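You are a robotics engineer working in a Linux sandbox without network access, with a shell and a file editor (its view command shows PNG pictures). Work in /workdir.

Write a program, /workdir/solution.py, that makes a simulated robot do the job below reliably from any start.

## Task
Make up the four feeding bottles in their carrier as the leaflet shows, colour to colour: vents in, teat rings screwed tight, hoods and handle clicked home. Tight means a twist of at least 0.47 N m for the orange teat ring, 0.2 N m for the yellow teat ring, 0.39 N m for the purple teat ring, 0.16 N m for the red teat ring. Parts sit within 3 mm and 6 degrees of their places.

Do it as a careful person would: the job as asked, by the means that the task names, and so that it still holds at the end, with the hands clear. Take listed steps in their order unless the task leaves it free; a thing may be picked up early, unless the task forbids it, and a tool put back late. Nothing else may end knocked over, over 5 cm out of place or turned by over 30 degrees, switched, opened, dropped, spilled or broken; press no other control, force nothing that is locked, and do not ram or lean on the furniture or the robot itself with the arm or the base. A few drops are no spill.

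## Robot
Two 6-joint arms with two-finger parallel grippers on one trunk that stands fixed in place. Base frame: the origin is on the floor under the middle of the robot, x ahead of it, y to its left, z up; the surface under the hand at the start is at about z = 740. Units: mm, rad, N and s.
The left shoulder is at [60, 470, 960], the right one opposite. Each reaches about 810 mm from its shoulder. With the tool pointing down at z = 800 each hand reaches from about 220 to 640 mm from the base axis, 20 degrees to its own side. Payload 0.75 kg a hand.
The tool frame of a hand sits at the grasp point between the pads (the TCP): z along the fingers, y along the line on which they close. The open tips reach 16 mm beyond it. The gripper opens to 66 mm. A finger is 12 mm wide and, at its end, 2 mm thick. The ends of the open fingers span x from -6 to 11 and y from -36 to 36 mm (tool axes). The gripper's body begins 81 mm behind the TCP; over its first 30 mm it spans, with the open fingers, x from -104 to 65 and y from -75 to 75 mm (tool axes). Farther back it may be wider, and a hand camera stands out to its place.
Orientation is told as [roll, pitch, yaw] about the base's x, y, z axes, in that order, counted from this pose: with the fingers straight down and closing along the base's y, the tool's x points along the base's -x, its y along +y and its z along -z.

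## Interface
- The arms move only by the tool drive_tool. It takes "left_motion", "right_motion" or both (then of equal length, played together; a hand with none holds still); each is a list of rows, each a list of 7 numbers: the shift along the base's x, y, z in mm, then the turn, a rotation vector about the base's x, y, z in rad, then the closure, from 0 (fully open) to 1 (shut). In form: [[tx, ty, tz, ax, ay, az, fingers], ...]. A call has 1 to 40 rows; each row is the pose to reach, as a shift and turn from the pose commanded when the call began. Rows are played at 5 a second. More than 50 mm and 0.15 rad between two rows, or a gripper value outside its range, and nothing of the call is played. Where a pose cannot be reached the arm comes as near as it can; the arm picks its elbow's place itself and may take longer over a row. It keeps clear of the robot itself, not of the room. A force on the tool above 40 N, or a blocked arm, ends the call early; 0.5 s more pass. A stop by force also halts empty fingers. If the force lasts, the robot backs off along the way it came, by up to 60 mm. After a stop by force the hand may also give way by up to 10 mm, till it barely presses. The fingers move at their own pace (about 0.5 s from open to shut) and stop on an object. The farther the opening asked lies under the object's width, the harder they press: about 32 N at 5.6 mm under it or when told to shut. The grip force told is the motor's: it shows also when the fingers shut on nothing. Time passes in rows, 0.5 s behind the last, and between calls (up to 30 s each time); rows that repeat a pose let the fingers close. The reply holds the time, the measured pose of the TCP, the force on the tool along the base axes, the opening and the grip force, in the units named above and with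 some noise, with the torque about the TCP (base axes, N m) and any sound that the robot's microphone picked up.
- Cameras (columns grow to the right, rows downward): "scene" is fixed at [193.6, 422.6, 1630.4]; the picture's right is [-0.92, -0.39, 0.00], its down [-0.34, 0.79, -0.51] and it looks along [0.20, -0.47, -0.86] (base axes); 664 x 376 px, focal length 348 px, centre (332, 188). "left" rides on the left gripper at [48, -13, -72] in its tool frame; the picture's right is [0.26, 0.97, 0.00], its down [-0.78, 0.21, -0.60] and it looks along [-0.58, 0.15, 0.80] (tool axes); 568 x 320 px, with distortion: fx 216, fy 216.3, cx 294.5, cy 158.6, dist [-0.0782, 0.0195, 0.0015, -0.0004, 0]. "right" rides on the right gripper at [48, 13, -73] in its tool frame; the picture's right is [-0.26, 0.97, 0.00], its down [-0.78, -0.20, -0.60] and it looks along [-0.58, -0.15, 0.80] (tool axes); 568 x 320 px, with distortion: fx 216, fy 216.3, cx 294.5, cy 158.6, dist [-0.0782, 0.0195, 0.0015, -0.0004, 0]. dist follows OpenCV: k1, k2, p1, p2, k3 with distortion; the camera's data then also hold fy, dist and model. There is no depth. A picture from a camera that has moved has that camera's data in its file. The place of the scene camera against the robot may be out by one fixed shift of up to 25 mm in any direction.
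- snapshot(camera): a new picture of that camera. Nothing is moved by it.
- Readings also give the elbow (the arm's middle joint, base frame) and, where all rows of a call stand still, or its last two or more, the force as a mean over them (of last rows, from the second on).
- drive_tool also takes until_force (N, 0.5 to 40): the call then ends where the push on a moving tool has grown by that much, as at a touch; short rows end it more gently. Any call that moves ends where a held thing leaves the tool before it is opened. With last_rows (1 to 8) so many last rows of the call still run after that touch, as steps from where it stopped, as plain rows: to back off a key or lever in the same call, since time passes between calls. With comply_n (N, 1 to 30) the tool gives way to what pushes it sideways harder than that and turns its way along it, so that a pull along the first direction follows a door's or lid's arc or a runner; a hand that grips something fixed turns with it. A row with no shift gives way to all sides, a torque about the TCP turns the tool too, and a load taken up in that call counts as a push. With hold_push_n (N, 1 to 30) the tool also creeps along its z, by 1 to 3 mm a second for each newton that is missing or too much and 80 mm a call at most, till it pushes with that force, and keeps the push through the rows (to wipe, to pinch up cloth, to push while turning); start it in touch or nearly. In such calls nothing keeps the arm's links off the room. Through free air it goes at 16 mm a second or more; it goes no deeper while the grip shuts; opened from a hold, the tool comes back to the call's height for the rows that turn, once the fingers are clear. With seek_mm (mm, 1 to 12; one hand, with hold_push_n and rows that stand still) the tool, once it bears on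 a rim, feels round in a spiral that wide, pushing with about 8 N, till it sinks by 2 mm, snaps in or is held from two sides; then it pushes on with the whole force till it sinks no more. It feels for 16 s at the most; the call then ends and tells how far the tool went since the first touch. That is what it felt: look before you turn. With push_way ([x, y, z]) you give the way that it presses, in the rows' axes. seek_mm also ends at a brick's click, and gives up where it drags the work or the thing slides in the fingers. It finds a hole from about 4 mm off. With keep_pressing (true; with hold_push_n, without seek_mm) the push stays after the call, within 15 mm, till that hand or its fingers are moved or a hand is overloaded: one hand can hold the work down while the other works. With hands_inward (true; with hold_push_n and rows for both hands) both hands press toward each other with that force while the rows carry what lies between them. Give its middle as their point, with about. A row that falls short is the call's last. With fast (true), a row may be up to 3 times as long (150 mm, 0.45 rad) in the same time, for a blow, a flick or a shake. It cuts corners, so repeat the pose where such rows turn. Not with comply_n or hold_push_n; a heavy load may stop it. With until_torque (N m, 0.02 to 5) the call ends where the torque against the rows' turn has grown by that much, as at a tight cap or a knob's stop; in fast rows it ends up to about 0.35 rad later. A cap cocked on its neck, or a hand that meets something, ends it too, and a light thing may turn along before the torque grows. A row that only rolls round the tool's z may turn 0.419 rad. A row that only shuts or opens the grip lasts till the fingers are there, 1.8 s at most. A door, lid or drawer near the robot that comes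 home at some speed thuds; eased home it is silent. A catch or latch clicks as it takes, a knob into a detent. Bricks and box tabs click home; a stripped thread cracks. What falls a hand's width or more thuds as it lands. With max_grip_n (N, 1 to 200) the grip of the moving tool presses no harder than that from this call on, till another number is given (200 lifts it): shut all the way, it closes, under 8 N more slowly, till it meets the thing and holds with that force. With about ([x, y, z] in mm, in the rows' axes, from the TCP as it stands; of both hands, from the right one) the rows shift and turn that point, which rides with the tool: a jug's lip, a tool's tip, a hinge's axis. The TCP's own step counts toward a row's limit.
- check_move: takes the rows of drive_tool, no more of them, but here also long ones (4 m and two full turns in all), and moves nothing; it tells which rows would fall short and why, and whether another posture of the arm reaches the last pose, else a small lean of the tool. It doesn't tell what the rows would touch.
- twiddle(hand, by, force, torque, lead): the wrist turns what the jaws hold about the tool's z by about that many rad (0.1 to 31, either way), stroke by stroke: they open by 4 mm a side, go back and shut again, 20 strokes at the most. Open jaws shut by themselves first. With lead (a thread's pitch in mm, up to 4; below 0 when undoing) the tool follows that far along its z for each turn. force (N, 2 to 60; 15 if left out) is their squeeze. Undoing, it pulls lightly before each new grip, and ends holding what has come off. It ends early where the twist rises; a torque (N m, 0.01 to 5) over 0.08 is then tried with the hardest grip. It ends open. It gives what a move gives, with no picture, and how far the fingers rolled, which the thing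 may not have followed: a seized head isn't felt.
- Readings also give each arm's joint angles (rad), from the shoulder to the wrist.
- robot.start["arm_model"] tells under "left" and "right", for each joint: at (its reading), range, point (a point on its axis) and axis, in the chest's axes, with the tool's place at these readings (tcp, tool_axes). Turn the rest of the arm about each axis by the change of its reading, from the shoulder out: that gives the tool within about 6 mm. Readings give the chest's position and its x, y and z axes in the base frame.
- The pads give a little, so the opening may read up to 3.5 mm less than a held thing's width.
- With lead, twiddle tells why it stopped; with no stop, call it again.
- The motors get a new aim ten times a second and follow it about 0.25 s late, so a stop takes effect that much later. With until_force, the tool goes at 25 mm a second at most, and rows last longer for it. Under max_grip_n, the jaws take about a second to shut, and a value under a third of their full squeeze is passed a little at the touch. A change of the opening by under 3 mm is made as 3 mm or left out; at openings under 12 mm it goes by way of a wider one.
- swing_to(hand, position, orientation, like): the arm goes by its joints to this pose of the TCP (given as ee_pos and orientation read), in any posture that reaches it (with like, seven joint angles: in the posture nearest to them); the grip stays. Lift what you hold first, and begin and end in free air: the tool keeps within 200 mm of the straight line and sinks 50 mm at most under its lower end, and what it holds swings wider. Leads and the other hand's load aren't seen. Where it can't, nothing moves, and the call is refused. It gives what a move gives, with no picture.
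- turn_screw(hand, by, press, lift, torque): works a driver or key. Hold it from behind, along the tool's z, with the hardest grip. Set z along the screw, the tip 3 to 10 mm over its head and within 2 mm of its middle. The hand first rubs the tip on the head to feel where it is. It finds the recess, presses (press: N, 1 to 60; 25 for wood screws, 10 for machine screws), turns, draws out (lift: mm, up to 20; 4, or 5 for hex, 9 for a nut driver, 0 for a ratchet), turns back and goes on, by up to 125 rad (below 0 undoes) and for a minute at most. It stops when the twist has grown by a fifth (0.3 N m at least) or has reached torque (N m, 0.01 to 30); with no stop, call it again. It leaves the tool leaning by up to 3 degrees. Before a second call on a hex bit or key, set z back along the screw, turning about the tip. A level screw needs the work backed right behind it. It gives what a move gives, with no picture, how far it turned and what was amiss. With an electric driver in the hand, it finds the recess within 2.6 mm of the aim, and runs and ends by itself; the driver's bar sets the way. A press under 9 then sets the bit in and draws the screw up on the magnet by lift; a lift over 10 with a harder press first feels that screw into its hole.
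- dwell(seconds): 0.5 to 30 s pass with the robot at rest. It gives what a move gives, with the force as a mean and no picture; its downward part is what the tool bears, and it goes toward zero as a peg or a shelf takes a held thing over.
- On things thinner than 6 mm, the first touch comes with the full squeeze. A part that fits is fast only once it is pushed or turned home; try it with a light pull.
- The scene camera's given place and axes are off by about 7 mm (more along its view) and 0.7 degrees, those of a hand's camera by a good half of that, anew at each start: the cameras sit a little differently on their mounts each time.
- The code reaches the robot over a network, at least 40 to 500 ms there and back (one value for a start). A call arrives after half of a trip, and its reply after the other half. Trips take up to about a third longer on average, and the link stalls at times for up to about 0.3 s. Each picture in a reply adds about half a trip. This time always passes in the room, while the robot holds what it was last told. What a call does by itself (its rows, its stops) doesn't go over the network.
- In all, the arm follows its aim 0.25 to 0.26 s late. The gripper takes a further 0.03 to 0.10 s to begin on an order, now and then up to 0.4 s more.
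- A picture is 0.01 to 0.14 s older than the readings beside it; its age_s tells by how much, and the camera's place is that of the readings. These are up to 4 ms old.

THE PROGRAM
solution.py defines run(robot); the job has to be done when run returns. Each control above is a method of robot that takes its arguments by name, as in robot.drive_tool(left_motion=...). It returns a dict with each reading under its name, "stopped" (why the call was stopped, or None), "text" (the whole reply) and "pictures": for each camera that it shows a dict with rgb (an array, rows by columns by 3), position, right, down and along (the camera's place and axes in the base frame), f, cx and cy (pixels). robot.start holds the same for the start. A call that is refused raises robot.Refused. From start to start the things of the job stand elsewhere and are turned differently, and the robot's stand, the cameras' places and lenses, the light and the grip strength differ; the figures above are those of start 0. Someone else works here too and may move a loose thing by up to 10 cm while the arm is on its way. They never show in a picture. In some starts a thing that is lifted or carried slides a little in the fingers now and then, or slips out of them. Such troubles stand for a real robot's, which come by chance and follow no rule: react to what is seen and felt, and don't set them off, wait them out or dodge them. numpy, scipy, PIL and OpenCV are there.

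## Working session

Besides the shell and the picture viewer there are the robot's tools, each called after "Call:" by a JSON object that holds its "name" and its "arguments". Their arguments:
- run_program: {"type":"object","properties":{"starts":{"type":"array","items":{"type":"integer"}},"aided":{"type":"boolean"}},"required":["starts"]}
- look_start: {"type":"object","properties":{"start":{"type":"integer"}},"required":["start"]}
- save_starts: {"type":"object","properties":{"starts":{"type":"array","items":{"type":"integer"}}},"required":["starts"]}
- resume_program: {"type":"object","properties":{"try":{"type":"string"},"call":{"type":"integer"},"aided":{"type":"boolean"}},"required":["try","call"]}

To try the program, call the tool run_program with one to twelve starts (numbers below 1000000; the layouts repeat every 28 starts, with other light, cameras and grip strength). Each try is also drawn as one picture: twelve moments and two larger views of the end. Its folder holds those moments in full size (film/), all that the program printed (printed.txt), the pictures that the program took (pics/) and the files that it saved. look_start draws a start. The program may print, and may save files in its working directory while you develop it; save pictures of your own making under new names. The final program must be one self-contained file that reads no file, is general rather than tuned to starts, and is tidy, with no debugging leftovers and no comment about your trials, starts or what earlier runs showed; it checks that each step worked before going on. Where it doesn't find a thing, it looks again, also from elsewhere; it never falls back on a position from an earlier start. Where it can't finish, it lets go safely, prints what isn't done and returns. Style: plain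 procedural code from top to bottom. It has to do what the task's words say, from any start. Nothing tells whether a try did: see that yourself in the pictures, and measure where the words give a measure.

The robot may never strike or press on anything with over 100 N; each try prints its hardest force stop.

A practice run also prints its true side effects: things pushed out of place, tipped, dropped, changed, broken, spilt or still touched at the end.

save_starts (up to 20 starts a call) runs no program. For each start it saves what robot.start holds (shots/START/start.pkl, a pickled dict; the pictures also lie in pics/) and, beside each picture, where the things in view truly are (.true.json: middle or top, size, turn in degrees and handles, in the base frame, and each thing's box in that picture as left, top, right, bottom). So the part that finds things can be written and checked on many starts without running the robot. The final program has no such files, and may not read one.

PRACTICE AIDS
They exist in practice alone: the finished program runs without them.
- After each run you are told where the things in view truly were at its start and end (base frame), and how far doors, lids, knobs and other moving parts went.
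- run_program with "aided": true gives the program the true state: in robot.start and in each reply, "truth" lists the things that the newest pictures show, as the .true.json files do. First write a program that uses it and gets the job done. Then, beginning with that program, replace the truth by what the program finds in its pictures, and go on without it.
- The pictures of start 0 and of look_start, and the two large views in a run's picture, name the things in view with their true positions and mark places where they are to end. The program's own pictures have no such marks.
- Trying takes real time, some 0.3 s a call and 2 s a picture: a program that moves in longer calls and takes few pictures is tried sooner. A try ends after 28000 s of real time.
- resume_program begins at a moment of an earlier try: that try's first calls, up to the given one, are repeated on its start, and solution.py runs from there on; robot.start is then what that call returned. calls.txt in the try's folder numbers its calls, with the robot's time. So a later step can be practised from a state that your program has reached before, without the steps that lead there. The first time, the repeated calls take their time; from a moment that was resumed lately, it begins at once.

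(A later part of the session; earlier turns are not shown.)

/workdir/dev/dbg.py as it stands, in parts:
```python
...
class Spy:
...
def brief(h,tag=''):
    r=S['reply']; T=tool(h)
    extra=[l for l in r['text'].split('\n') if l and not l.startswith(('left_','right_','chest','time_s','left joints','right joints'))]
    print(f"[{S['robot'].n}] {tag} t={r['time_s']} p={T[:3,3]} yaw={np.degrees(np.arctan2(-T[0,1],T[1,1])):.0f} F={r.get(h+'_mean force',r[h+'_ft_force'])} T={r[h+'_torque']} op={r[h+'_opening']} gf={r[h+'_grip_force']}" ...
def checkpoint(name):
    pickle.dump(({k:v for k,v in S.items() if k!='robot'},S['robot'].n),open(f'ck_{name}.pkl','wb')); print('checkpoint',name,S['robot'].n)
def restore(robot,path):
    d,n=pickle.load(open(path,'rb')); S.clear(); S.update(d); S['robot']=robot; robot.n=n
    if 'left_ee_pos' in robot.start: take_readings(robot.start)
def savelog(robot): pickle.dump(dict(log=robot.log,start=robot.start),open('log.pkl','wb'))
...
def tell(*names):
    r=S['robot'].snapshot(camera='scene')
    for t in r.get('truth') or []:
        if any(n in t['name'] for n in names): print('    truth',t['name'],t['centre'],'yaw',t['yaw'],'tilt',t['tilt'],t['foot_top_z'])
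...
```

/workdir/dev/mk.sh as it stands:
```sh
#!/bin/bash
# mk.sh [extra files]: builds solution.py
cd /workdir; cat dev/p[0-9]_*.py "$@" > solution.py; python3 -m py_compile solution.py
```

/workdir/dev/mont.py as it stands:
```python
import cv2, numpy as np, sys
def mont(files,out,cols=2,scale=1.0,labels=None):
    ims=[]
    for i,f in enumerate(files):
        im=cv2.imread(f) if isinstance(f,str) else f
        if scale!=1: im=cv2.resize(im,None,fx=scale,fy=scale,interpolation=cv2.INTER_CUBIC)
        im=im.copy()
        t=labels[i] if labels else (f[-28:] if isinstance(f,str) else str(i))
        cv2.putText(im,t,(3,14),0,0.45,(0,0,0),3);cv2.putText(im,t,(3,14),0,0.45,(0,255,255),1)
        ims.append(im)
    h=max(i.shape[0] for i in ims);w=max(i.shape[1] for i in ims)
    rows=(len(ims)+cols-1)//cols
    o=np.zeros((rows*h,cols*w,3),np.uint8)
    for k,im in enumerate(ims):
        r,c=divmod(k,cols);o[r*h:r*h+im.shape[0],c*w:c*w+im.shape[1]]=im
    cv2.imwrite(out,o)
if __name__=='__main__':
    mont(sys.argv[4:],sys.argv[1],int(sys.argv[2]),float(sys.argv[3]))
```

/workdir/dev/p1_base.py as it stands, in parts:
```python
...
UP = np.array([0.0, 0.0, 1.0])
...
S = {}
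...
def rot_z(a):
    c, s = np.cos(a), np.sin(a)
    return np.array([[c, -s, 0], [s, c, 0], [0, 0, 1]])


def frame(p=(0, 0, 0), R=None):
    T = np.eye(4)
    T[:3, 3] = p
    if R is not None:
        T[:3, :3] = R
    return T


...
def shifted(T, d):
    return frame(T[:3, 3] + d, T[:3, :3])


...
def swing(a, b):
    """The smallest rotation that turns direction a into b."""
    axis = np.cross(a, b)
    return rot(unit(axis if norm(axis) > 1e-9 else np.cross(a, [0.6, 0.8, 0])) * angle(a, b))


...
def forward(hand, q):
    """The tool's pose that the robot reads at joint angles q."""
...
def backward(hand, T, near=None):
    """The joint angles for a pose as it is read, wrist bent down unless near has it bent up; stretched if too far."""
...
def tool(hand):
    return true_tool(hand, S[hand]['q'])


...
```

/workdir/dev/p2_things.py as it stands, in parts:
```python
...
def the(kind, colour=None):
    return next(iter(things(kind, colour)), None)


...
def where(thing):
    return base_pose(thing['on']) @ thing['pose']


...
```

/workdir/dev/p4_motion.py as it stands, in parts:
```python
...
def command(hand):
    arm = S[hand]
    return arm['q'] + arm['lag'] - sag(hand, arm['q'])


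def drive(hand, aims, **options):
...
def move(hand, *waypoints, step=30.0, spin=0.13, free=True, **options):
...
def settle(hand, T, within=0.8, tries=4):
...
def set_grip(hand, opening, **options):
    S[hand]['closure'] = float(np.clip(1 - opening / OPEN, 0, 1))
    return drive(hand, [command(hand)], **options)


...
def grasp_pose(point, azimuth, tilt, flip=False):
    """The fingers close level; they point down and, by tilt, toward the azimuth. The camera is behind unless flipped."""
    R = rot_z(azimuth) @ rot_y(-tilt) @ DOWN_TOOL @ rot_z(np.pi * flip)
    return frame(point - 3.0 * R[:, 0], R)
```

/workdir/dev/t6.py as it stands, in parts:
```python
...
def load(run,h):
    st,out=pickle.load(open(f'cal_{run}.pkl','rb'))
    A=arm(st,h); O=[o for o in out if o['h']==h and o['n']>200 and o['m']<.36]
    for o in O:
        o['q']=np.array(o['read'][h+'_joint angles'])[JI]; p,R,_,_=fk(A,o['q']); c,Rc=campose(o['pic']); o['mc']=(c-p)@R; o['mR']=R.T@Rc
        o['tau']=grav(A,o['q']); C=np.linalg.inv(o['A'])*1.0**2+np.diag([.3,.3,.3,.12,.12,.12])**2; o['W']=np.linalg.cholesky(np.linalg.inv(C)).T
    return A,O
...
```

View /workdir/v/a.png

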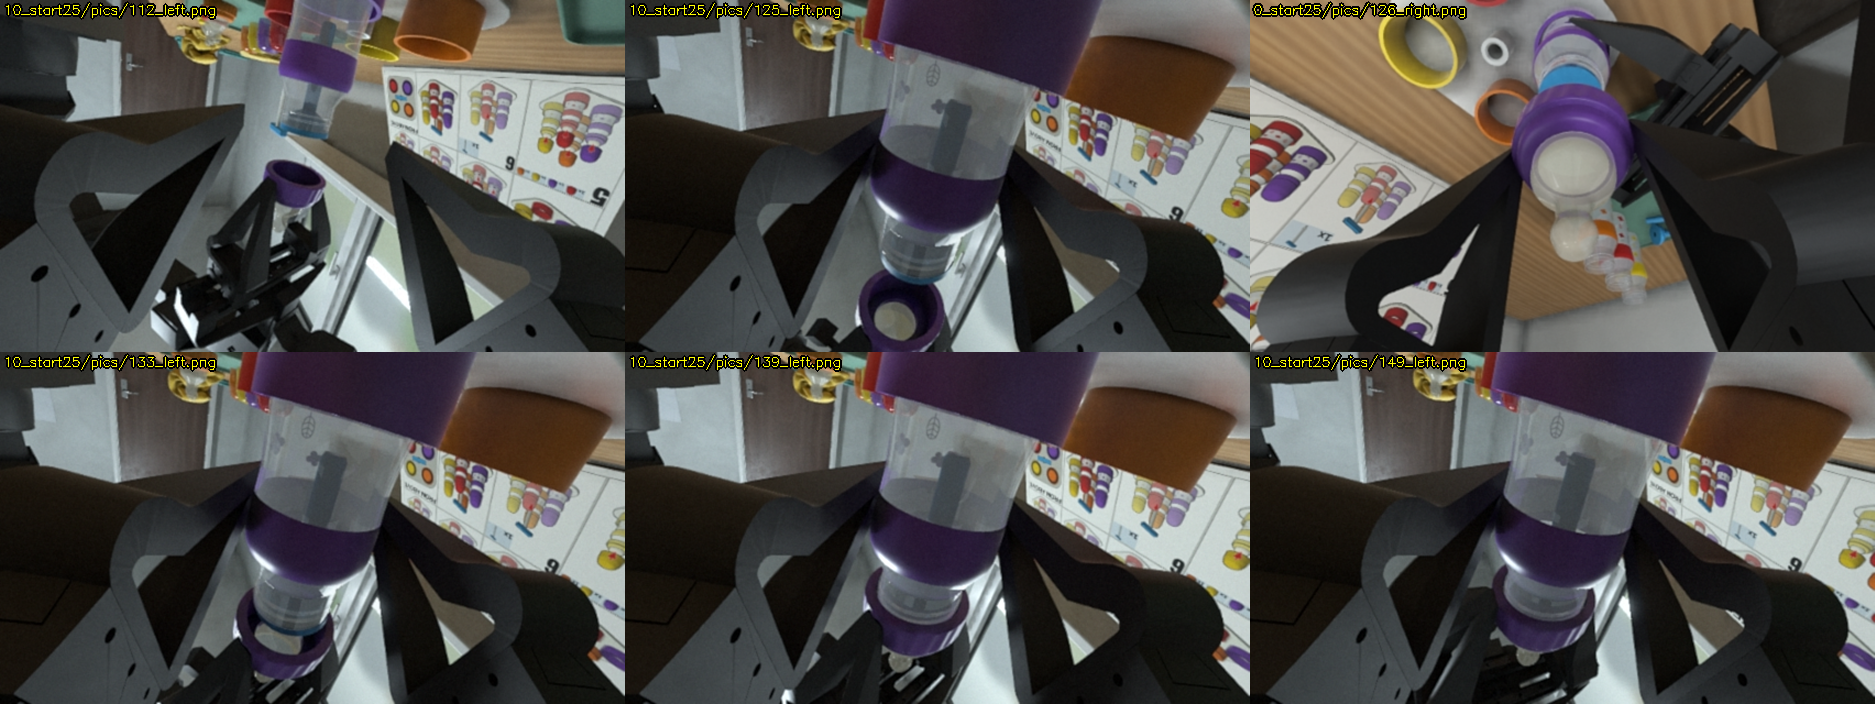

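```bash
cd /workdir/dev; python3 - <<'EOF'
from dv import *
D=pickle.load(open('/workdir/runs/010_start25/log.pkl','rb'))
for n,name,k,r in D['log']:
    if name=='drive_tool' and 'left_motion' in k and n<100: print(n,len(k['left_motion']),np.array(k['left_motion'][-1][:6]),r['left_joint angles'],r['left_ft_force'],r['time_s'],[l for l in r['text'].split('\n') if 'reach' in l or 'short' in l])
print(D['log'][-3][3]['text'])
EOF
cat > x6.py <<'EOF'
def run(robot):
    robot=Spy(robot); restore(robot,'/workdir/runs/010_start25/ck_turned.pkl')
    try:
        L,R='left','right'; b=the('bottle','purple'); r=the('ring','purple'); v=the('vent')
        T0=tool(R); c=where(r)[:3,3]
        move(R,shifted(T0,UP*1.0)); 
        for stroke in range(4):
            set_grip(R,60); brief(R,'open'); tell('purple t','purple b')
            p=np.array([t['centre'] for t in robot.truth if 'purple t' in t['name']][0],float)
            A=grasp_pose(p-UP*8,1.9,0); A[:3,3]=p-UP*8
            move(R,A,spin=.4); settle(R,A,1.,2); set_grip(R,0); brief(R,'shut')
            for k in range(8):
                drive(R,[command(R)+np.array([0,.0004*j,0,0,0,.2*j]) for j in(1,2)]); brief(R,'turn q5 %.2f lag %.3f L %s'%(S[R]['q'][5],S[R]['lag'][5],S['reply']['left_torque']))
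                if S[R]['lag'][5]>.03 or abs(S['reply']['right_torque'][2])>.35: break
            else: continue
            break
        tell('purple t','purple b'); checkpoint('snug')
        for k in range(8):
            drive(R,[command(R)+np.array([0,0,0,0,0,.08])]); brief(R,'turn q5 %.3f lag %.3f L %s'%(S[R]['q'][5],S[R]['lag'][5],S['reply']['left_torque']))
            if k%3==1: tell('purple t','purple b')
        checkpoint('tight')
    finally: savelog(robot)
EOF
./mk.sh dev/dbg.py dev/x6.py; tail -1 ../runs/010*/calls.txt
```

```text
91 9 [  11.1  -126.95 -139.73   -0.78   -0.3     0.06] [0.78, 0.487, 0.0, 2.332, 2.686, 0.988, -3.054] [-2.1, 2.1, 2.9] 115.8 ['left hand out of reach, approached as far as the arm can: row 7 (row 7: joint 6 at its end (1 is at the shoulder); short by 25.0 mm and 0.122 rad)']
93 4 [ 13.15 -31.41 -19.88  -0.03  -0.04  -0.01] [0.792, 0.581, 0.0, 2.224, 2.672, 0.998, -3.054] [-1.8, 3.1, 2.6] 118.0 ['left hand out of reach, approached as far as the arm can: row 3 (row 3: joint 6 at its end (1 is at the shoulder); short by 11.0 mm and 0.035 rad)']
94 3 [  0.68  -7.36 -12.73  -0.04  -0.02   0.02] [0.792, 0.599, 0.0, 2.211, 2.677, 1.007, -3.056] [-1.9, 2.9, 2.9] 119.2 ['left hand out of reach, approached as far as the arm can: row 2 (row 2: joint 6 at its end (1 is at the shoulder); short by 10.0 mm and 0.035 rad)']
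95 3 [  0.08  -6.88 -11.01  -0.03  -0.02   0.02] [0.796, 0.621, 0.0, 2.199, 2.688, 1.028, -3.056] [-1.9, 3.0, 3.6] 120.4 ['left hand out of reach, approached as far as the arm can: row 2 (row 2: joint 6 at its end (1 is at the shoulder); short by 9.0 mm and 0.035 rad)']
96 2 [-0.45 -6.18 -9.47 -0.03 -0.02  0.02] [0.801, 0.639, 0.0, 2.189, 2.7, 1.045, -3.056] [-2.1, 3.1, 2.9] 121.3 ['left hand out of reach, approached as far as the arm can: row 1 (row 1: joint 6 at its end (1 is at the shoulder); short by 8.0 mm and 0.035 rad)']
97 5 [ 16.94 -40.94 -14.24  -0.02  -0.02   0.02] [0.848, 0.75, 0.0, 2.011, 2.759, 1.002, -3.054] [-1.8, 2.6, 3.8] 123.1 []
98 2 [ -0.42  -2.75 -10.27   0.01  -0.     0.01] [0.85, 0.757, 0.0, 2.007, 2.761, 1.004, -3.054] [-2.0, 3.8, 2.9] 124.0 ['left hand out of reach, approached as far as the arm can: row 1 (row 1: joint 6 at its end (1 is at the shoulder); short by 10.0 mm and 0.017 rad)']
99 2 [-0.65 -3.34 -4.51 -0.01 -0.01  0.01] [0.85, 0.78, 0.0, 1.99, 2.761, 1.023, -3.054] [-1.6, 3.1, 3.9] 125.2 []
time_s: 152.5
left_ee_pos: [378.0, 13.6, 810.5]
left_orientation: [0.23, -1.383, -1.405]
left_ft_force: [-0.1, 4.7, 2.5]
left_torque: [0.0, 0.21, -0.07]
left_opening: 47.7
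left_grip_force: 31.8
left_joint angles: [0.852, 0.799, 0.0, 1.969, 2.775, 1.033, -3.053]
left_elbow: [229.0, 277.1, 1126.1]
right_ee_pos: [383.8, 17.1, 868.7]
right_orientation: [0.038, 0.107, -1.557]
right_ft_force: [-1.1, -6.0, 5.2]
right_torque: [-0.22, -0.24, 0.13]
right_opening: 47.7
right_grip_force: 32.8
right_joint angles: [0.974, 0.86, 0.0, 0.855, 0.031, 1.316, 2.525]
right_elbow: [210.1, -249.9, 1111.0]
right joints allow a turn about the tool's z of: [0.524, -5.585]
chest position: [-0.1, -0.1, 960.2]
chest axes: [[1.0, 0.0, 0.0001], [0.0, 1.0, 0.0], [-0.0001, 0.0, 1.0]]
127 153.5 s snapshot
```

Call:
{"name": "resume_program", "arguments": {"try": "010_start25", "call": 127, "aided": true}}

```text
start 25: the program crashed; ended at 157 s after 4 calls; force stops 0; side effects: feed bottle purple is still touched; picture: runs/011_start25/film.png
truly, at the start (base frame, mm): bottle carrier middle [428.0, -18.0, 758.0], turned -82.0 degrees; orange banded bottle middle [481.0, 211.0, 800.0], turned -97.0 degrees; vent tube middle [413.0, 363.0, 755.0], turned 44.0 degrees; yellow banded bottle middle [498.0, 342.0, 800.0], turned -97.0 degrees; vent tube middle [404.0, 318.0, 755.0], turned -90.0 degrees; purple banded bottle middle [473.0, 146.0, 800.0], turned -97.0 degrees; vent tube middle [337.0, 211.0, 755.0], turned 165.0 degrees; red banded bottle middle [489.0, 277.0, 800.0], turned -97.0 degrees; vent tube middle [368.0, 159.0, 781.0], turned 83.0 degrees; orange teat ring middle [345.0, -269.0, 772.0], turned 90.0 degrees; orange hood middle [428.0, -401.0, 768.0], turned 90.0 degrees; yellow teat ring middle [344.0, -401.0, 772.0], turned 90.0 degrees; yellow hood middle [428.0, -335.0, 768.0], turned 90.0 degrees; purple teat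 ring middle [345.0, -203.0, 772.0], turned 90.0 degrees; purple hood middle [429.0, -269.0, 768.0], turned 90.0 degrees; red teat ring middle [344.0, -335.0, 772.0], turned 90.0 degrees
truly, at the end (base frame, mm): bottle carrier middle [433.0, -19.0, 758.0], turned -83.0 degrees; orange banded bottle middle [481.0, 211.0, 800.0], turned -97.0 degrees; yellow banded bottle middle [498.0, 342.0, 800.0], turned -97.0 degrees; purple banded bottle middle [384.0, 20.0, 802.0], turned -77.0 degrees; red banded bottle middle [489.0, 276.0, 800.0], turned -97.0 degrees; vent tube middle [385.0, 21.0, 825.0], turned 85.0 degrees; orange teat ring middle [345.0, -269.0, 772.0], turned 90.0 degrees; orange hood middle [428.0, -401.0, 768.0], turned 90.0 degrees; yellow teat ring middle [344.0, -401.0, 772.0], turned 90.0 degrees; yellow hood middle [428.0, -335.0, 768.0], turned 90.0 degrees; purple teat ring middle [386.0, 20.0, 879.0], turned -4.0 degrees; purple hood middle [429.0, -269.0, 768.0], turned 90.0 degrees; red teat ring middle [344.0, -335.0, 772.0], turned 90.0 degrees; red hood middle [429.0, -203.0, 768.0], turned 90.0 degrees; carrier handle middle [489.0, -302.0, 841.0], turned -90.0 degrees; bottle tray middle [435.0, 250.0, 762.0], turned -97.0 degrees
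[129] open t=155.8 p=[379.6  18.3 866.2] yaw=-92 F=[-3.58, -6.51, 0.92] T=[0.05, -0.02, 0.05] op=59.6 gf=0.1 
    truth purple banded bottle [384.0, 20.0, 802.0] yaw -77.0 tilt 1 [746.0, 859.0]
    truth purple teat ring [386.0, 20.0, 879.0] yaw -4.0 tilt 1 [850.0, 908.0]
Traceback (most recent call last):
  File "solution.py", line 876, in run
    move(R,A,spin=.4); settle(R,A,1.,2); set_grip(R,0); brief(R,'shut')
    ~~~~^^^^^^^^^^^^^
  File "solution.py", line 796, in move
    reply = drive(hand, aims_for(hand, part[1:] + part[-1:]), **options)
  File "solution.py", line 782, in drive
    reply = take_readings(S['robot'].drive_tool(**{hand + '_motion': rows}, **options))
                          ~~~~~~~~~~~~~~~~~~~~~^^^^^^^^^^^^^^^^^^^^^^^^^^^^^^^^^^^^^^^
  File "solution.py", line 836, in f
    r=getattr(s.r,name)(**k); s.n+=1
Refused: row 2 steps farther than a row can; nothing moved
```

```bash
cd /workdir/dev; sed -i 's/move(R,A,spin=.4)/move(R,shifted(tool(R),np.r_[p[:2]-tool(R)[:2,3],0]),A,spin=.12)/' x6.py; ./mk.sh dev/dbg.py dev/x6.py
```

```text
(no output)
```

Call:
{"name": "resume_program", "arguments": {"try": "010_start25", "call": 127, "aided": true}}

```text
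start 25: the program crashed; ended at 159 s after 5 calls; force stops 0; side effects: feed bottle purple is still touched; picture: runs/012_start25/film.png
truly, at the start (base frame, mm): bottle carrier middle [428.0, -18.0, 758.0], turned -82.0 degrees; orange banded bottle middle [481.0, 211.0, 800.0], turned -97.0 degrees; vent tube middle [413.0, 363.0, 755.0], turned 44.0 degrees; yellow banded bottle middle [498.0, 342.0, 800.0], turned -97.0 degrees; vent tube middle [404.0, 318.0, 755.0], turned -90.0 degrees; purple banded bottle middle [473.0, 146.0, 800.0], turned -97.0 degrees; vent tube middle [337.0, 211.0, 755.0], turned 165.0 degrees; red banded bottle middle [489.0, 277.0, 800.0], turned -97.0 degrees; vent tube middle [368.0, 159.0, 781.0], turned 83.0 degrees; orange teat ring middle [345.0, -269.0, 772.0], turned 90.0 degrees; orange hood middle [428.0, -401.0, 768.0], turned 90.0 degrees; yellow teat ring middle [344.0, -401.0, 772.0], turned 90.0 degrees; yellow hood middle [428.0, -335.0, 768.0], turned 90.0 degrees; purple teat ring middle [345.0, -203.0, 772.0], turned 90.0 degrees; purple hood middle [429.0, -269.0, 768.0], turned 90.0 degrees; red teat ring middle [344.0, -335.0, 772.0], turned 90.0 degrees
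truly, at the end (base frame, mm): bottle carrier middle [433.0, -19.0, 758.0], turned -83.0 degrees; orange banded bottle middle [481.0, 211.0, 800.0], turned -97.0 degrees; yellow banded bottle middle [498.0, 342.0, 800.0], turned -97.0 degrees; purple banded bottle middle [384.0, 20.0, 802.0], turned -77.0 degrees; vent tube middle [337.0, 211.0, 755.0], turned 165.0 degrees; red banded bottle middle [489.0, 276.0, 800.0], turned -97.0 degrees; vent tube middle [384.0, 21.0, 825.0], turned 85.0 degrees; orange teat ring middle [345.0, -269.0, 772.0], turned 90.0 degrees; orange hood middle [428.0, -401.0, 768.0], turned 90.0 degrees; yellow teat ring middle [344.0, -401.0, 772.0], turned 90.0 degrees; yellow hood middle [428.0, -335.0, 768.0], turned 90.0 degrees; purple teat ring middle [385.0, 19.0, 879.0], turned -4.0 degrees; purple hood middle [429.0, -269.0, 768.0], turned 90.0 degrees; red teat ring middle [344.0, -335.0, 772.0], turned 90.0 degrees; red hood middle [429.0, -203.0, 768.0], turned 90.0 degrees; carrier handle middle [489.0, -302.0, 841.0], turned -90.0 degrees
[129] open t=155.9 p=[379.5  18.5 866.2] yaw=-92 F=[-3.73, -6.3, 0.74] T=[-0.07, -0.02, 0.04] op=59.6 gf=0.0 
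    truth purple banded bottle [384.0, 20.0, 802.0] yaw -77.0 tilt 1 [746.0, 859.0]
    truth purple teat ring [386.0, 20.0, 879.0] yaw -4.0 tilt 1 [850.0, 908.0]
Traceback (most recent call last):
  File "solution.py", line 876, in run
    move(R,shifted(tool(R),np.r_[p[:2]-tool(R)[:2,3],0]),A,spin=.12); settle(R,A,1.,2); set_grip(R,0); brief(R,'shut')
                                                                      ~~~~~~^^^^^^^^^^
  File "solution.py", line 810, in settle
    move(hand, T)
    ~~~~^^^^^^^^^
  File "solution.py", line 796, in move
    reply = drive(hand, aims_for(hand, part[1:] + part[-1:]), **options)
  File "solution.py", line 782, in drive
    reply = take_readings(S['robot'].drive_tool(**{hand + '_motion': rows}, **options))
                          ~~~~~~~~~~~~~~~~~~~~~^^^^^^^^^^^^^^^^^^^^^^^^^^^^^^^^^^^^^^^
  File "solution.py", line 836, in f
    r=getattr(s.r,name)(**k); s.n+=1
Refused: row 1 steps farther than a row can; nothing moved
```

```bash
cd /workdir; cut -c1-210 runs/012*/printed.txt | head -c 2600
```

```text
[129] open t=155.9 p=[379.5  18.5 866.2] yaw=-92 F=[-3.73, -6.3, 0.74] T=[-0.07, -0.02, 0.04] op=59.6 gf=0.0 
    truth purple banded bottle [384.0, 20.0, 802.0] yaw -77.0 tilt 1 [746.0, 859.0]
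    truth purple teat ring [386.0, 20.0, 879.0] yaw -4.0 tilt 1 [850.0, 908.0]
Traceback (most recent call last):
  File "solution.py", line 876, in run
    move(R,shifted(tool(R),np.r_[p[:2]-tool(R)[:2,3],0]),A,spin=.12); settle(R,A,1.,2); set_grip(R,0); brief(R,'shut')
                                                                      ~~~~~~^^^^^^^^^^
  File "solution.py", line 810, in settle
    move(hand, T)
    ~~~~^^^^^^^^^
  File "solution.py", line 796, in move
    reply = drive(hand, aims_for(hand, part[1:] + part[-1:]), **options)
  File "solution.py", line 782, in drive
    reply = take_readings(S['robot'].drive_tool(**{hand + '_motion': rows}, **options))
                          ~~~~~~~~~~~~~~~~~~~~~^^^^^^^^^^^^^^^^^^^^^^^^^^^^^^^^^^^^^^^
  File "solution.py", line 836, in f
    r=getattr(s.r,name)(**k); s.n+=1
Refused: row 1 steps farther than a row can; nothing moved
```

```bash
cd /workdir/dev; cat > x6.py <<'EOF'
def roll(h,by,step=.35,dz=0):
    n=int(np.ceil(abs(by)/step)); c=command(h); T=forward(h,c)
    return drive(h,[backward(h,frame(T[:3,3]-UP*dz*j/n,T[:3,:3]@rot_z(by*j/n)),c) for j in range(1,n+1)])
def run(robot):
    robot=Spy(robot); restore(robot,'/workdir/runs/010_start25/ck_turned.pkl')
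    try:
        L,R='left','right'; b=the('bottle','purple'); r=the('ring','purple'); v=the('vent')
        for stroke in range(3):
            set_grip(R,62); tell('purple t')
            p=np.array([t['centre'] for t in robot.truth if 'purple t' in t['name']][0],float)
            T=tool(R); move(R,frame(p-UP*8,swing(T[:3,2],-UP)@T[:3,:3])); roll(R,-2.6-S[R]['q'][5]); T=tool(R)
            settle(R,frame(p-UP*8,swing(T[:3,2],-UP)@T[:3,:3]),1.,2); set_grip(R,0); brief(R,'shut')
            for k in range(10):
                roll(R,.5,.25,.3); rp=S['reply']; print('q5 %.2f lag %.3f z %.1f'%(S[R]['q'][5],S[R]['lag'][5],tool(R)[2,3]),rp['right_torque'],rp['left_torque'],rp['right_ft_force'],rp['stopped'] or '')
                if S[R]['lag'][5]>.03 or abs(rp['right_torque'][2])>.3: break
            else: continue
            break
        tell('purple t','purple b'); checkpoint('snug')
        for k in range(7):
            roll(R,.08); brief(R,'q5 %.3f lag %.3f L %s'%(S[R]['q'][5],S[R]['lag'][5],S['reply']['left_torque']))
            if k%3==0: tell('purple t','purple b')
        checkpoint('tight')
    finally: savelog(robot)
EOF
./mk.sh dev/dbg.py dev/x6.py
```

```text
(no output)
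```

Call:
{"name": "resume_program", "arguments": {"try": "010_start25", "call": 127, "aided": true}}

```text
start 25: the program ran to its end; ended at 199 s after 38 calls; force stops 0; side effects: feed bottle purple is still touched; feed ring purple is still touched; picture: runs/013_start25/film.png
truly, at the start (base frame, mm): bottle carrier middle [428.0, -18.0, 758.0], turned -82.0 degrees; orange banded bottle middle [481.0, 211.0, 800.0], turned -97.0 degrees; vent tube middle [413.0, 363.0, 755.0], turned 44.0 degrees; yellow banded bottle middle [498.0, 342.0, 800.0], turned -97.0 degrees; vent tube middle [404.0, 318.0, 755.0], turned -90.0 degrees; purple banded bottle middle [473.0, 146.0, 800.0], turned -97.0 degrees; vent tube middle [337.0, 211.0, 755.0], turned 165.0 degrees; red banded bottle middle [489.0, 277.0, 800.0], turned -97.0 degrees; vent tube middle [368.0, 159.0, 781.0], turned 83.0 degrees; orange teat ring middle [345.0, -269.0, 772.0], turned 90.0 degrees; orange hood middle [428.0, -401.0, 768.0], turned 90.0 degrees; yellow teat ring middle [344.0, -401.0, 772.0], turned 90.0 degrees; yellow hood middle [428.0, -335.0, 768.0], turned 90.0 degrees; purple teat ring middle [345.0, -203.0, 772.0], turned 90.0 degrees; purple hood middle [429.0, -269.0, 768.0], turned 90.0 degrees; red teat ring middle [344.0, -335.0, 772.0], turned 90.0 degrees
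truly, at the end (base frame, mm): bottle carrier middle [430.0, -15.0, 758.0], turned -84.0 degrees; orange banded bottle middle [481.0, 211.0, 800.0], turned -97.0 degrees; vent tube middle [413.0, 363.0, 755.0], turned 44.0 degrees; yellow banded bottle middle [498.0, 342.0, 800.0], turned -97.0 degrees; vent tube middle [404.0, 318.0, 755.0], turned -90.0 degrees; purple banded bottle middle [380.0, 26.0, 803.0], turned -96.0 degrees; red banded bottle middle [489.0, 276.0, 800.0], turned -97.0 degrees; vent tube middle [380.0, 28.0, 826.0], turned 66.0 degrees; orange teat ring middle [345.0, -269.0, 772.0], turned 90.0 degrees; orange hood middle [428.0, -401.0, 768.0], turned 90.0 degrees; yellow teat ring middle [344.0, -401.0, 772.0], turned 90.0 degrees; yellow hood middle [428.0, -335.0, 768.0], turned 90.0 degrees; purple teat ring middle [380.0, 28.0, 875.0], turned -42.0 degrees; purple hood middle [429.0, -269.0, 768.0], turned 90.0 degrees; red teat ring middle [344.0, -335.0, 772.0], turned 90.0 degrees; red hood middle [429.0, -203.0, 768.0], turned 90.0 degrees
.4, 7.5, 5.2] 
q5 1.89 lag 0.017 z 866.4 [-0.26, 0.04, 0.14] [0.19, -0.12, -0.01] [4.7, 9.6, 4.7] 
q5 2.40 lag 0.013 z 866.1 [0.04, -0.12, 0.13] [0.31, -0.07, -0.03] [1.2, 3.6, 1.2] 
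    truth purple teat ring [385.0, 21.0, 875.0] yaw 70.0 tilt 1 [846.0, 904.0]
     settle [ 0.7 -3.5 -6.1 -1.2  0.7  0. ] -> [-1.4  0.9  2.7 -0.2  0.  -0.7]
     settle [-1.4  0.9  2.7 -0.2  0.  -0.7] -> [-1.7 -1.9  2.  -0.9  0.5 -0.5]
[151] shut t=187.1 p=[386.3  20.9 863.5] yaw=-159 F=[1.66, 0.8, 0.58] T=[-0.02, 0.15, 0.06] op=46.6 gf=32.6 
q5 -2.10 lag 0.015 z 863.1 [-0.11, -0.09, 0.12] [0.25, 0.15, -0.04] [1.4, 0.6, 1.2] 
q5 -1.59 lag 0.009 z 863.1 [-0.17, 0.02, 0.11] [0.11, -0.03, -0.08] [-2.2, -4.6, -0.2] 
q5 -1.11 lag 0.023 z 862.8 [-0.28, 0.36, 0.59] [-0.13, -0.22, -0.48] [2.4, 3.1, 6.5] 
    truth purple banded bottle [385.0, 21.0, 802.0] yaw -78.0 tilt 1 [746.0, 859.0]
    truth purple teat ring [386.0, 22.0, 874.0] yaw -15.0 tilt 1 [845.0, 903.0]
checkpoint snug 155
[156] q5 -1.028 lag 0.025 L [0.11, -0.07, -0.61] t=192.2 p=[384.4  20.  862.7] yaw=112 F=[4.2, 2.7, 4.0] T=[-0.24, 0.24, 0.75] op=46.6 gf=32.9 
    truth purple banded bottle [384.0, 23.0, 802.0] yaw -82.0 tilt 1 [746.0, 859.0]
    truth purple teat ring [384.0, 24.0, 874.0] yaw -19.0 tilt 1 [845.0, 903.0]
[158] q5 -0.953 lag 0.030 L [-0.1, 0.0, -0.7] t=193.5 p=[384.   20.  863.1] yaw=108 F=[-3.4, -6.5, 0.1] T=[-0.13, 0.08, 0.84] op=46.6 gf=33.0 
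[159] q5 -0.870 lag 0.027 L [-0.17, -0.11, -0.76] t=194.5 p=[383.8  20.3 863. ] yaw=103 F=[1.3, -0.2, 0.6] T=[-0.19, 0.19, 0.83] op=46.6 gf=32.9 
[160] q5 -0.783 lag 0.020 L [-0.08, -0.15, -0.5] t=195.5 p=[383.2  21.9 862.7] yaw=98 F=[2.8, 3.5, 1.4] T=[-0.29, 0.24, 0.64] op=46.4 gf=32.5 
    truth purple banded bottle [384.0, 24.0, 802.0] yaw -86.0 tilt 1 [746.0, 859.0]
    truth purple teat ring [384.0, 25.0, 874.0] yaw -32.0 tilt 1 [845.0, 903.0]
[162] q5 -0.707 lag 0.024 L [0.09, -0.03, -0.49] t=196.8 p=[380.7  22.4 863.2] yaw=94 F=[-7.6, -12.0, -0.7] T=[-0.07, 0.02, 0.56] op=46.4 gf=33.3 
[163] q5 -0.628 lag 0.025 L [-0.04, -0.06, -0.56] t=197.8 p=[380.   23.9 863.3] yaw=90 F=[-5.0, -8.1, -0.3] T=[-0.04, 0.02, 0.59] op=46.4 gf=32.9 
[164] q5 -0.561 lag 0.038 L [-0.14, -0.03, -0.9] t=198.8 p=[378.9  24.8 863.3] yaw=86 F=[-0.4, -0.8, 0.1] T=[-0.07, 0.11, 0.98] op=46.6 gf=32.9 
    truth purple banded bottle [380.0, 26.0, 803.0] yaw -96.0 tilt 1 [746.0, 859.0]
    truth purple teat ring [380.0, 28.0, 875.0] yaw -42.0 tilt 1 [845.0, 904.0]
checkpoint tight 165
```

```bash
cd /workdir; cut -c1-210 runs/013*/printed.txt | head -c 2000
```

```text
    truth purple teat ring [386.0, 20.0, 879.0] yaw -4.0 tilt 1 [850.0, 908.0]
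     settle [-1.7  0.8  5.6  0.9  0.3 -0. ] -> [ 1.3  1.7  2.   0.6 -0.7 -0.6]
     settle [ 1.3  1.7  2.   0.6 -0.7 -0.6] -> [-0.9  1.   2.   0.   0.3 -0.4]
[134] shut t=164.1 p=[386.6  19.3 869.3] yaw=-159 F=[-2.6, -3.14, 0.08] T=[0.1, 0.02, 0.08] op=46.4 gf=32.9 
q5 -2.10 lag 0.015 z 868.8 [-0.59, 0.26, 0.17] [0.12, -0.04, -0.08] [3.9, 7.0, 6.8] 
q5 -1.60 lag 0.007 z 868.6 [-0.05, 0.07, 0.12] [0.02, -0.03, -0.01] [-4.9, -9.4, -0.8] 
q5 -1.10 lag 0.009 z 868.4 [-0.54, 0.75, 0.13] [-0.07, -0.52, -0.04] [3.2, 4.1, 7.0] 
q5 -0.60 lag 0.005 z 868.1 [0.02, 0.33, 0.14] [-0.07, -0.27, -0.11] [-7.6, -10.3, -0.7] 
q5 -0.10 lag 0.006 z 867.6 [-0.1, 0.42, 0.1] [-0.12, -0.21, -0.11] [3.0, 5.3, 5.8] 
q5 0.40 lag 0.009 z 867.7 [0.08, 0.09, 0.12] [0.0, -0.04, -0.04] [-6.1, -6.9, 0.2] 
q5 0.90 lag 0.014 z 867.3 [-0.25, 0.12, 0.1] [0.15, -0.05, -0.09] [2.9, 7.9, 5.6] 
q5 1.40 lag 0.014 z 866.8 [-0.3, 0.04, 0.1] [0.2, -0.12, 0.0] [5.4, 7.5, 5.2] 
q5 1.89 lag 0.017 z 866.4 [-0.26, 0.04, 0.14] [0.19, -0.12, -0.01] [4.7, 9.6, 4.7] 
q5 2.40 lag 0.013 z 866.1 [0.04, -0.12, 0.13] [0.31, -0.07, -0.03] [1.2, 3.6, 1.2] 
    truth purple teat ring [385.0, 21.0, 875.0] yaw 70.0 tilt 1 [846.0, 904.0]
     settle [ 0.7 -3.5 -6.1 -1.2  0.7  0. ] -> [-1.4  0.9  2.7 -0.2  0.  -0.7]
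     settle [-1.4  0.9  2.7 -0.2  0.  -0.7] -> [-1.7 -1.9  2.  -0.9  0.5 -0.5]
[151] shut t=187.1 p=[386.3  20.9 863.5] yaw=-159 F=[1.66, 0.8, 0.58] T=[-0.02, 0.15, 0.06] op=46.6 gf=32.6 
q5 -2.10 lag 0.015 z 863.1 [-0.11, -0.09, 0.12] [0.25, 0.15, -0.04] [1.4, 0.6, 1.2] 
q5 -1.59 lag 0.009 z 863.1 [-0.17, 0.02, 0.11] [0.11, -0.03, -0.08] [-2.2, -4.6, -0.2] 
q5 -1.11 lag 0.023 z 862.8 [-0.28, 0.36, 0.59] [-0.13, -0.22, -0.48] [2.4, 3.1, 6.5] 
    truth purple banded bottle [385.0, 21.0, 802.0] yaw -78.0 tilt 1 [746.0, 859.0]
    truth purple teat ring [386.0, 22.0, 874.0] yaw -15.0 tilt 1 [845.0, 903.0]
checkpoint snug 155
[156] q5 -1.028 lag
```

```bash
cd /workdir; ls; ls dev runs; wc -l dev/*.py; cat dev/mk.sh
```

```text
__pycache__
dev
pics
runs
shots
solution.py
start0
v
dev:
cal_006_start25.pkl
cal_006_start26.pkl
cal_006_start3.pkl
cal_b006_start25.pkl
cal_b006_start26.pkl
cal_b006_start3.pkl
dbg.py
dv.py
eng.py
fit0.py
kin.py
mk.sh
mont.py
p1_base.py
p2_things.py
p3_vision.py
p4_motion.py
t1.py
t10.py
t10_0.pkl
t10_1.pkl
t11.py
t12.py
t13.py
t14.py
t15.py
t16.py
t17.py
t18.py
t19.py
t2.py
t3.pkl
t3.py
t4.py
t5.py
t6.py
t7.py
t8.py
t9.pkl
t9.py
x1.py
x2.py
x3.py
x4.py
x5.py
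x6.py
xlib.py

runs:
003_start25
004_start25
005_start25
006_start25
006_start26
006_start3
007_start25
008_start25
008_start3
009_start25
010_start25
011_start25
012_start25
013_start25
   39 dev/dbg.py
   25 dev/dv.py
   97 dev/eng.py
   18 dev/fit0.py
   24 dev/kin.py
   18 dev/mont.py
  193 dev/p1_base.py
  121 dev/p2_things.py
  404 dev/p3_vision.py
  108 dev/p4_motion.py
   16 dev/t1.py
   20 dev/t10.py
   21 dev/t11.py
   11 dev/t12.py
   17 dev/t13.py
   11 dev/t14.py
   19 dev/t15.py
   33 dev/t16.py
   12 dev/t17.py
   15 dev/t18.py
   10 dev/t19.py
    9 dev/t2.py
   45 dev/t3.py
   14 dev/t4.py
   53 dev/t5.py
   49 dev/t6.py
   49 dev/t7.py
   17 dev/t8.py
   61 dev/t9.py
   13 dev/x1.py
   19 dev/x2.py
   50 dev/x3.py
   21 dev/x4.py
   23 dev/x5.py
   23 dev/x6.py
   44 dev/xlib.py
 1722 total
#!/bin/bash
# mk.sh [extra files]: builds solution.py
cd /workdir; cat dev/p[0-9]_*.py "$@" > solution.py; python3 -m py_compile solution.py
```

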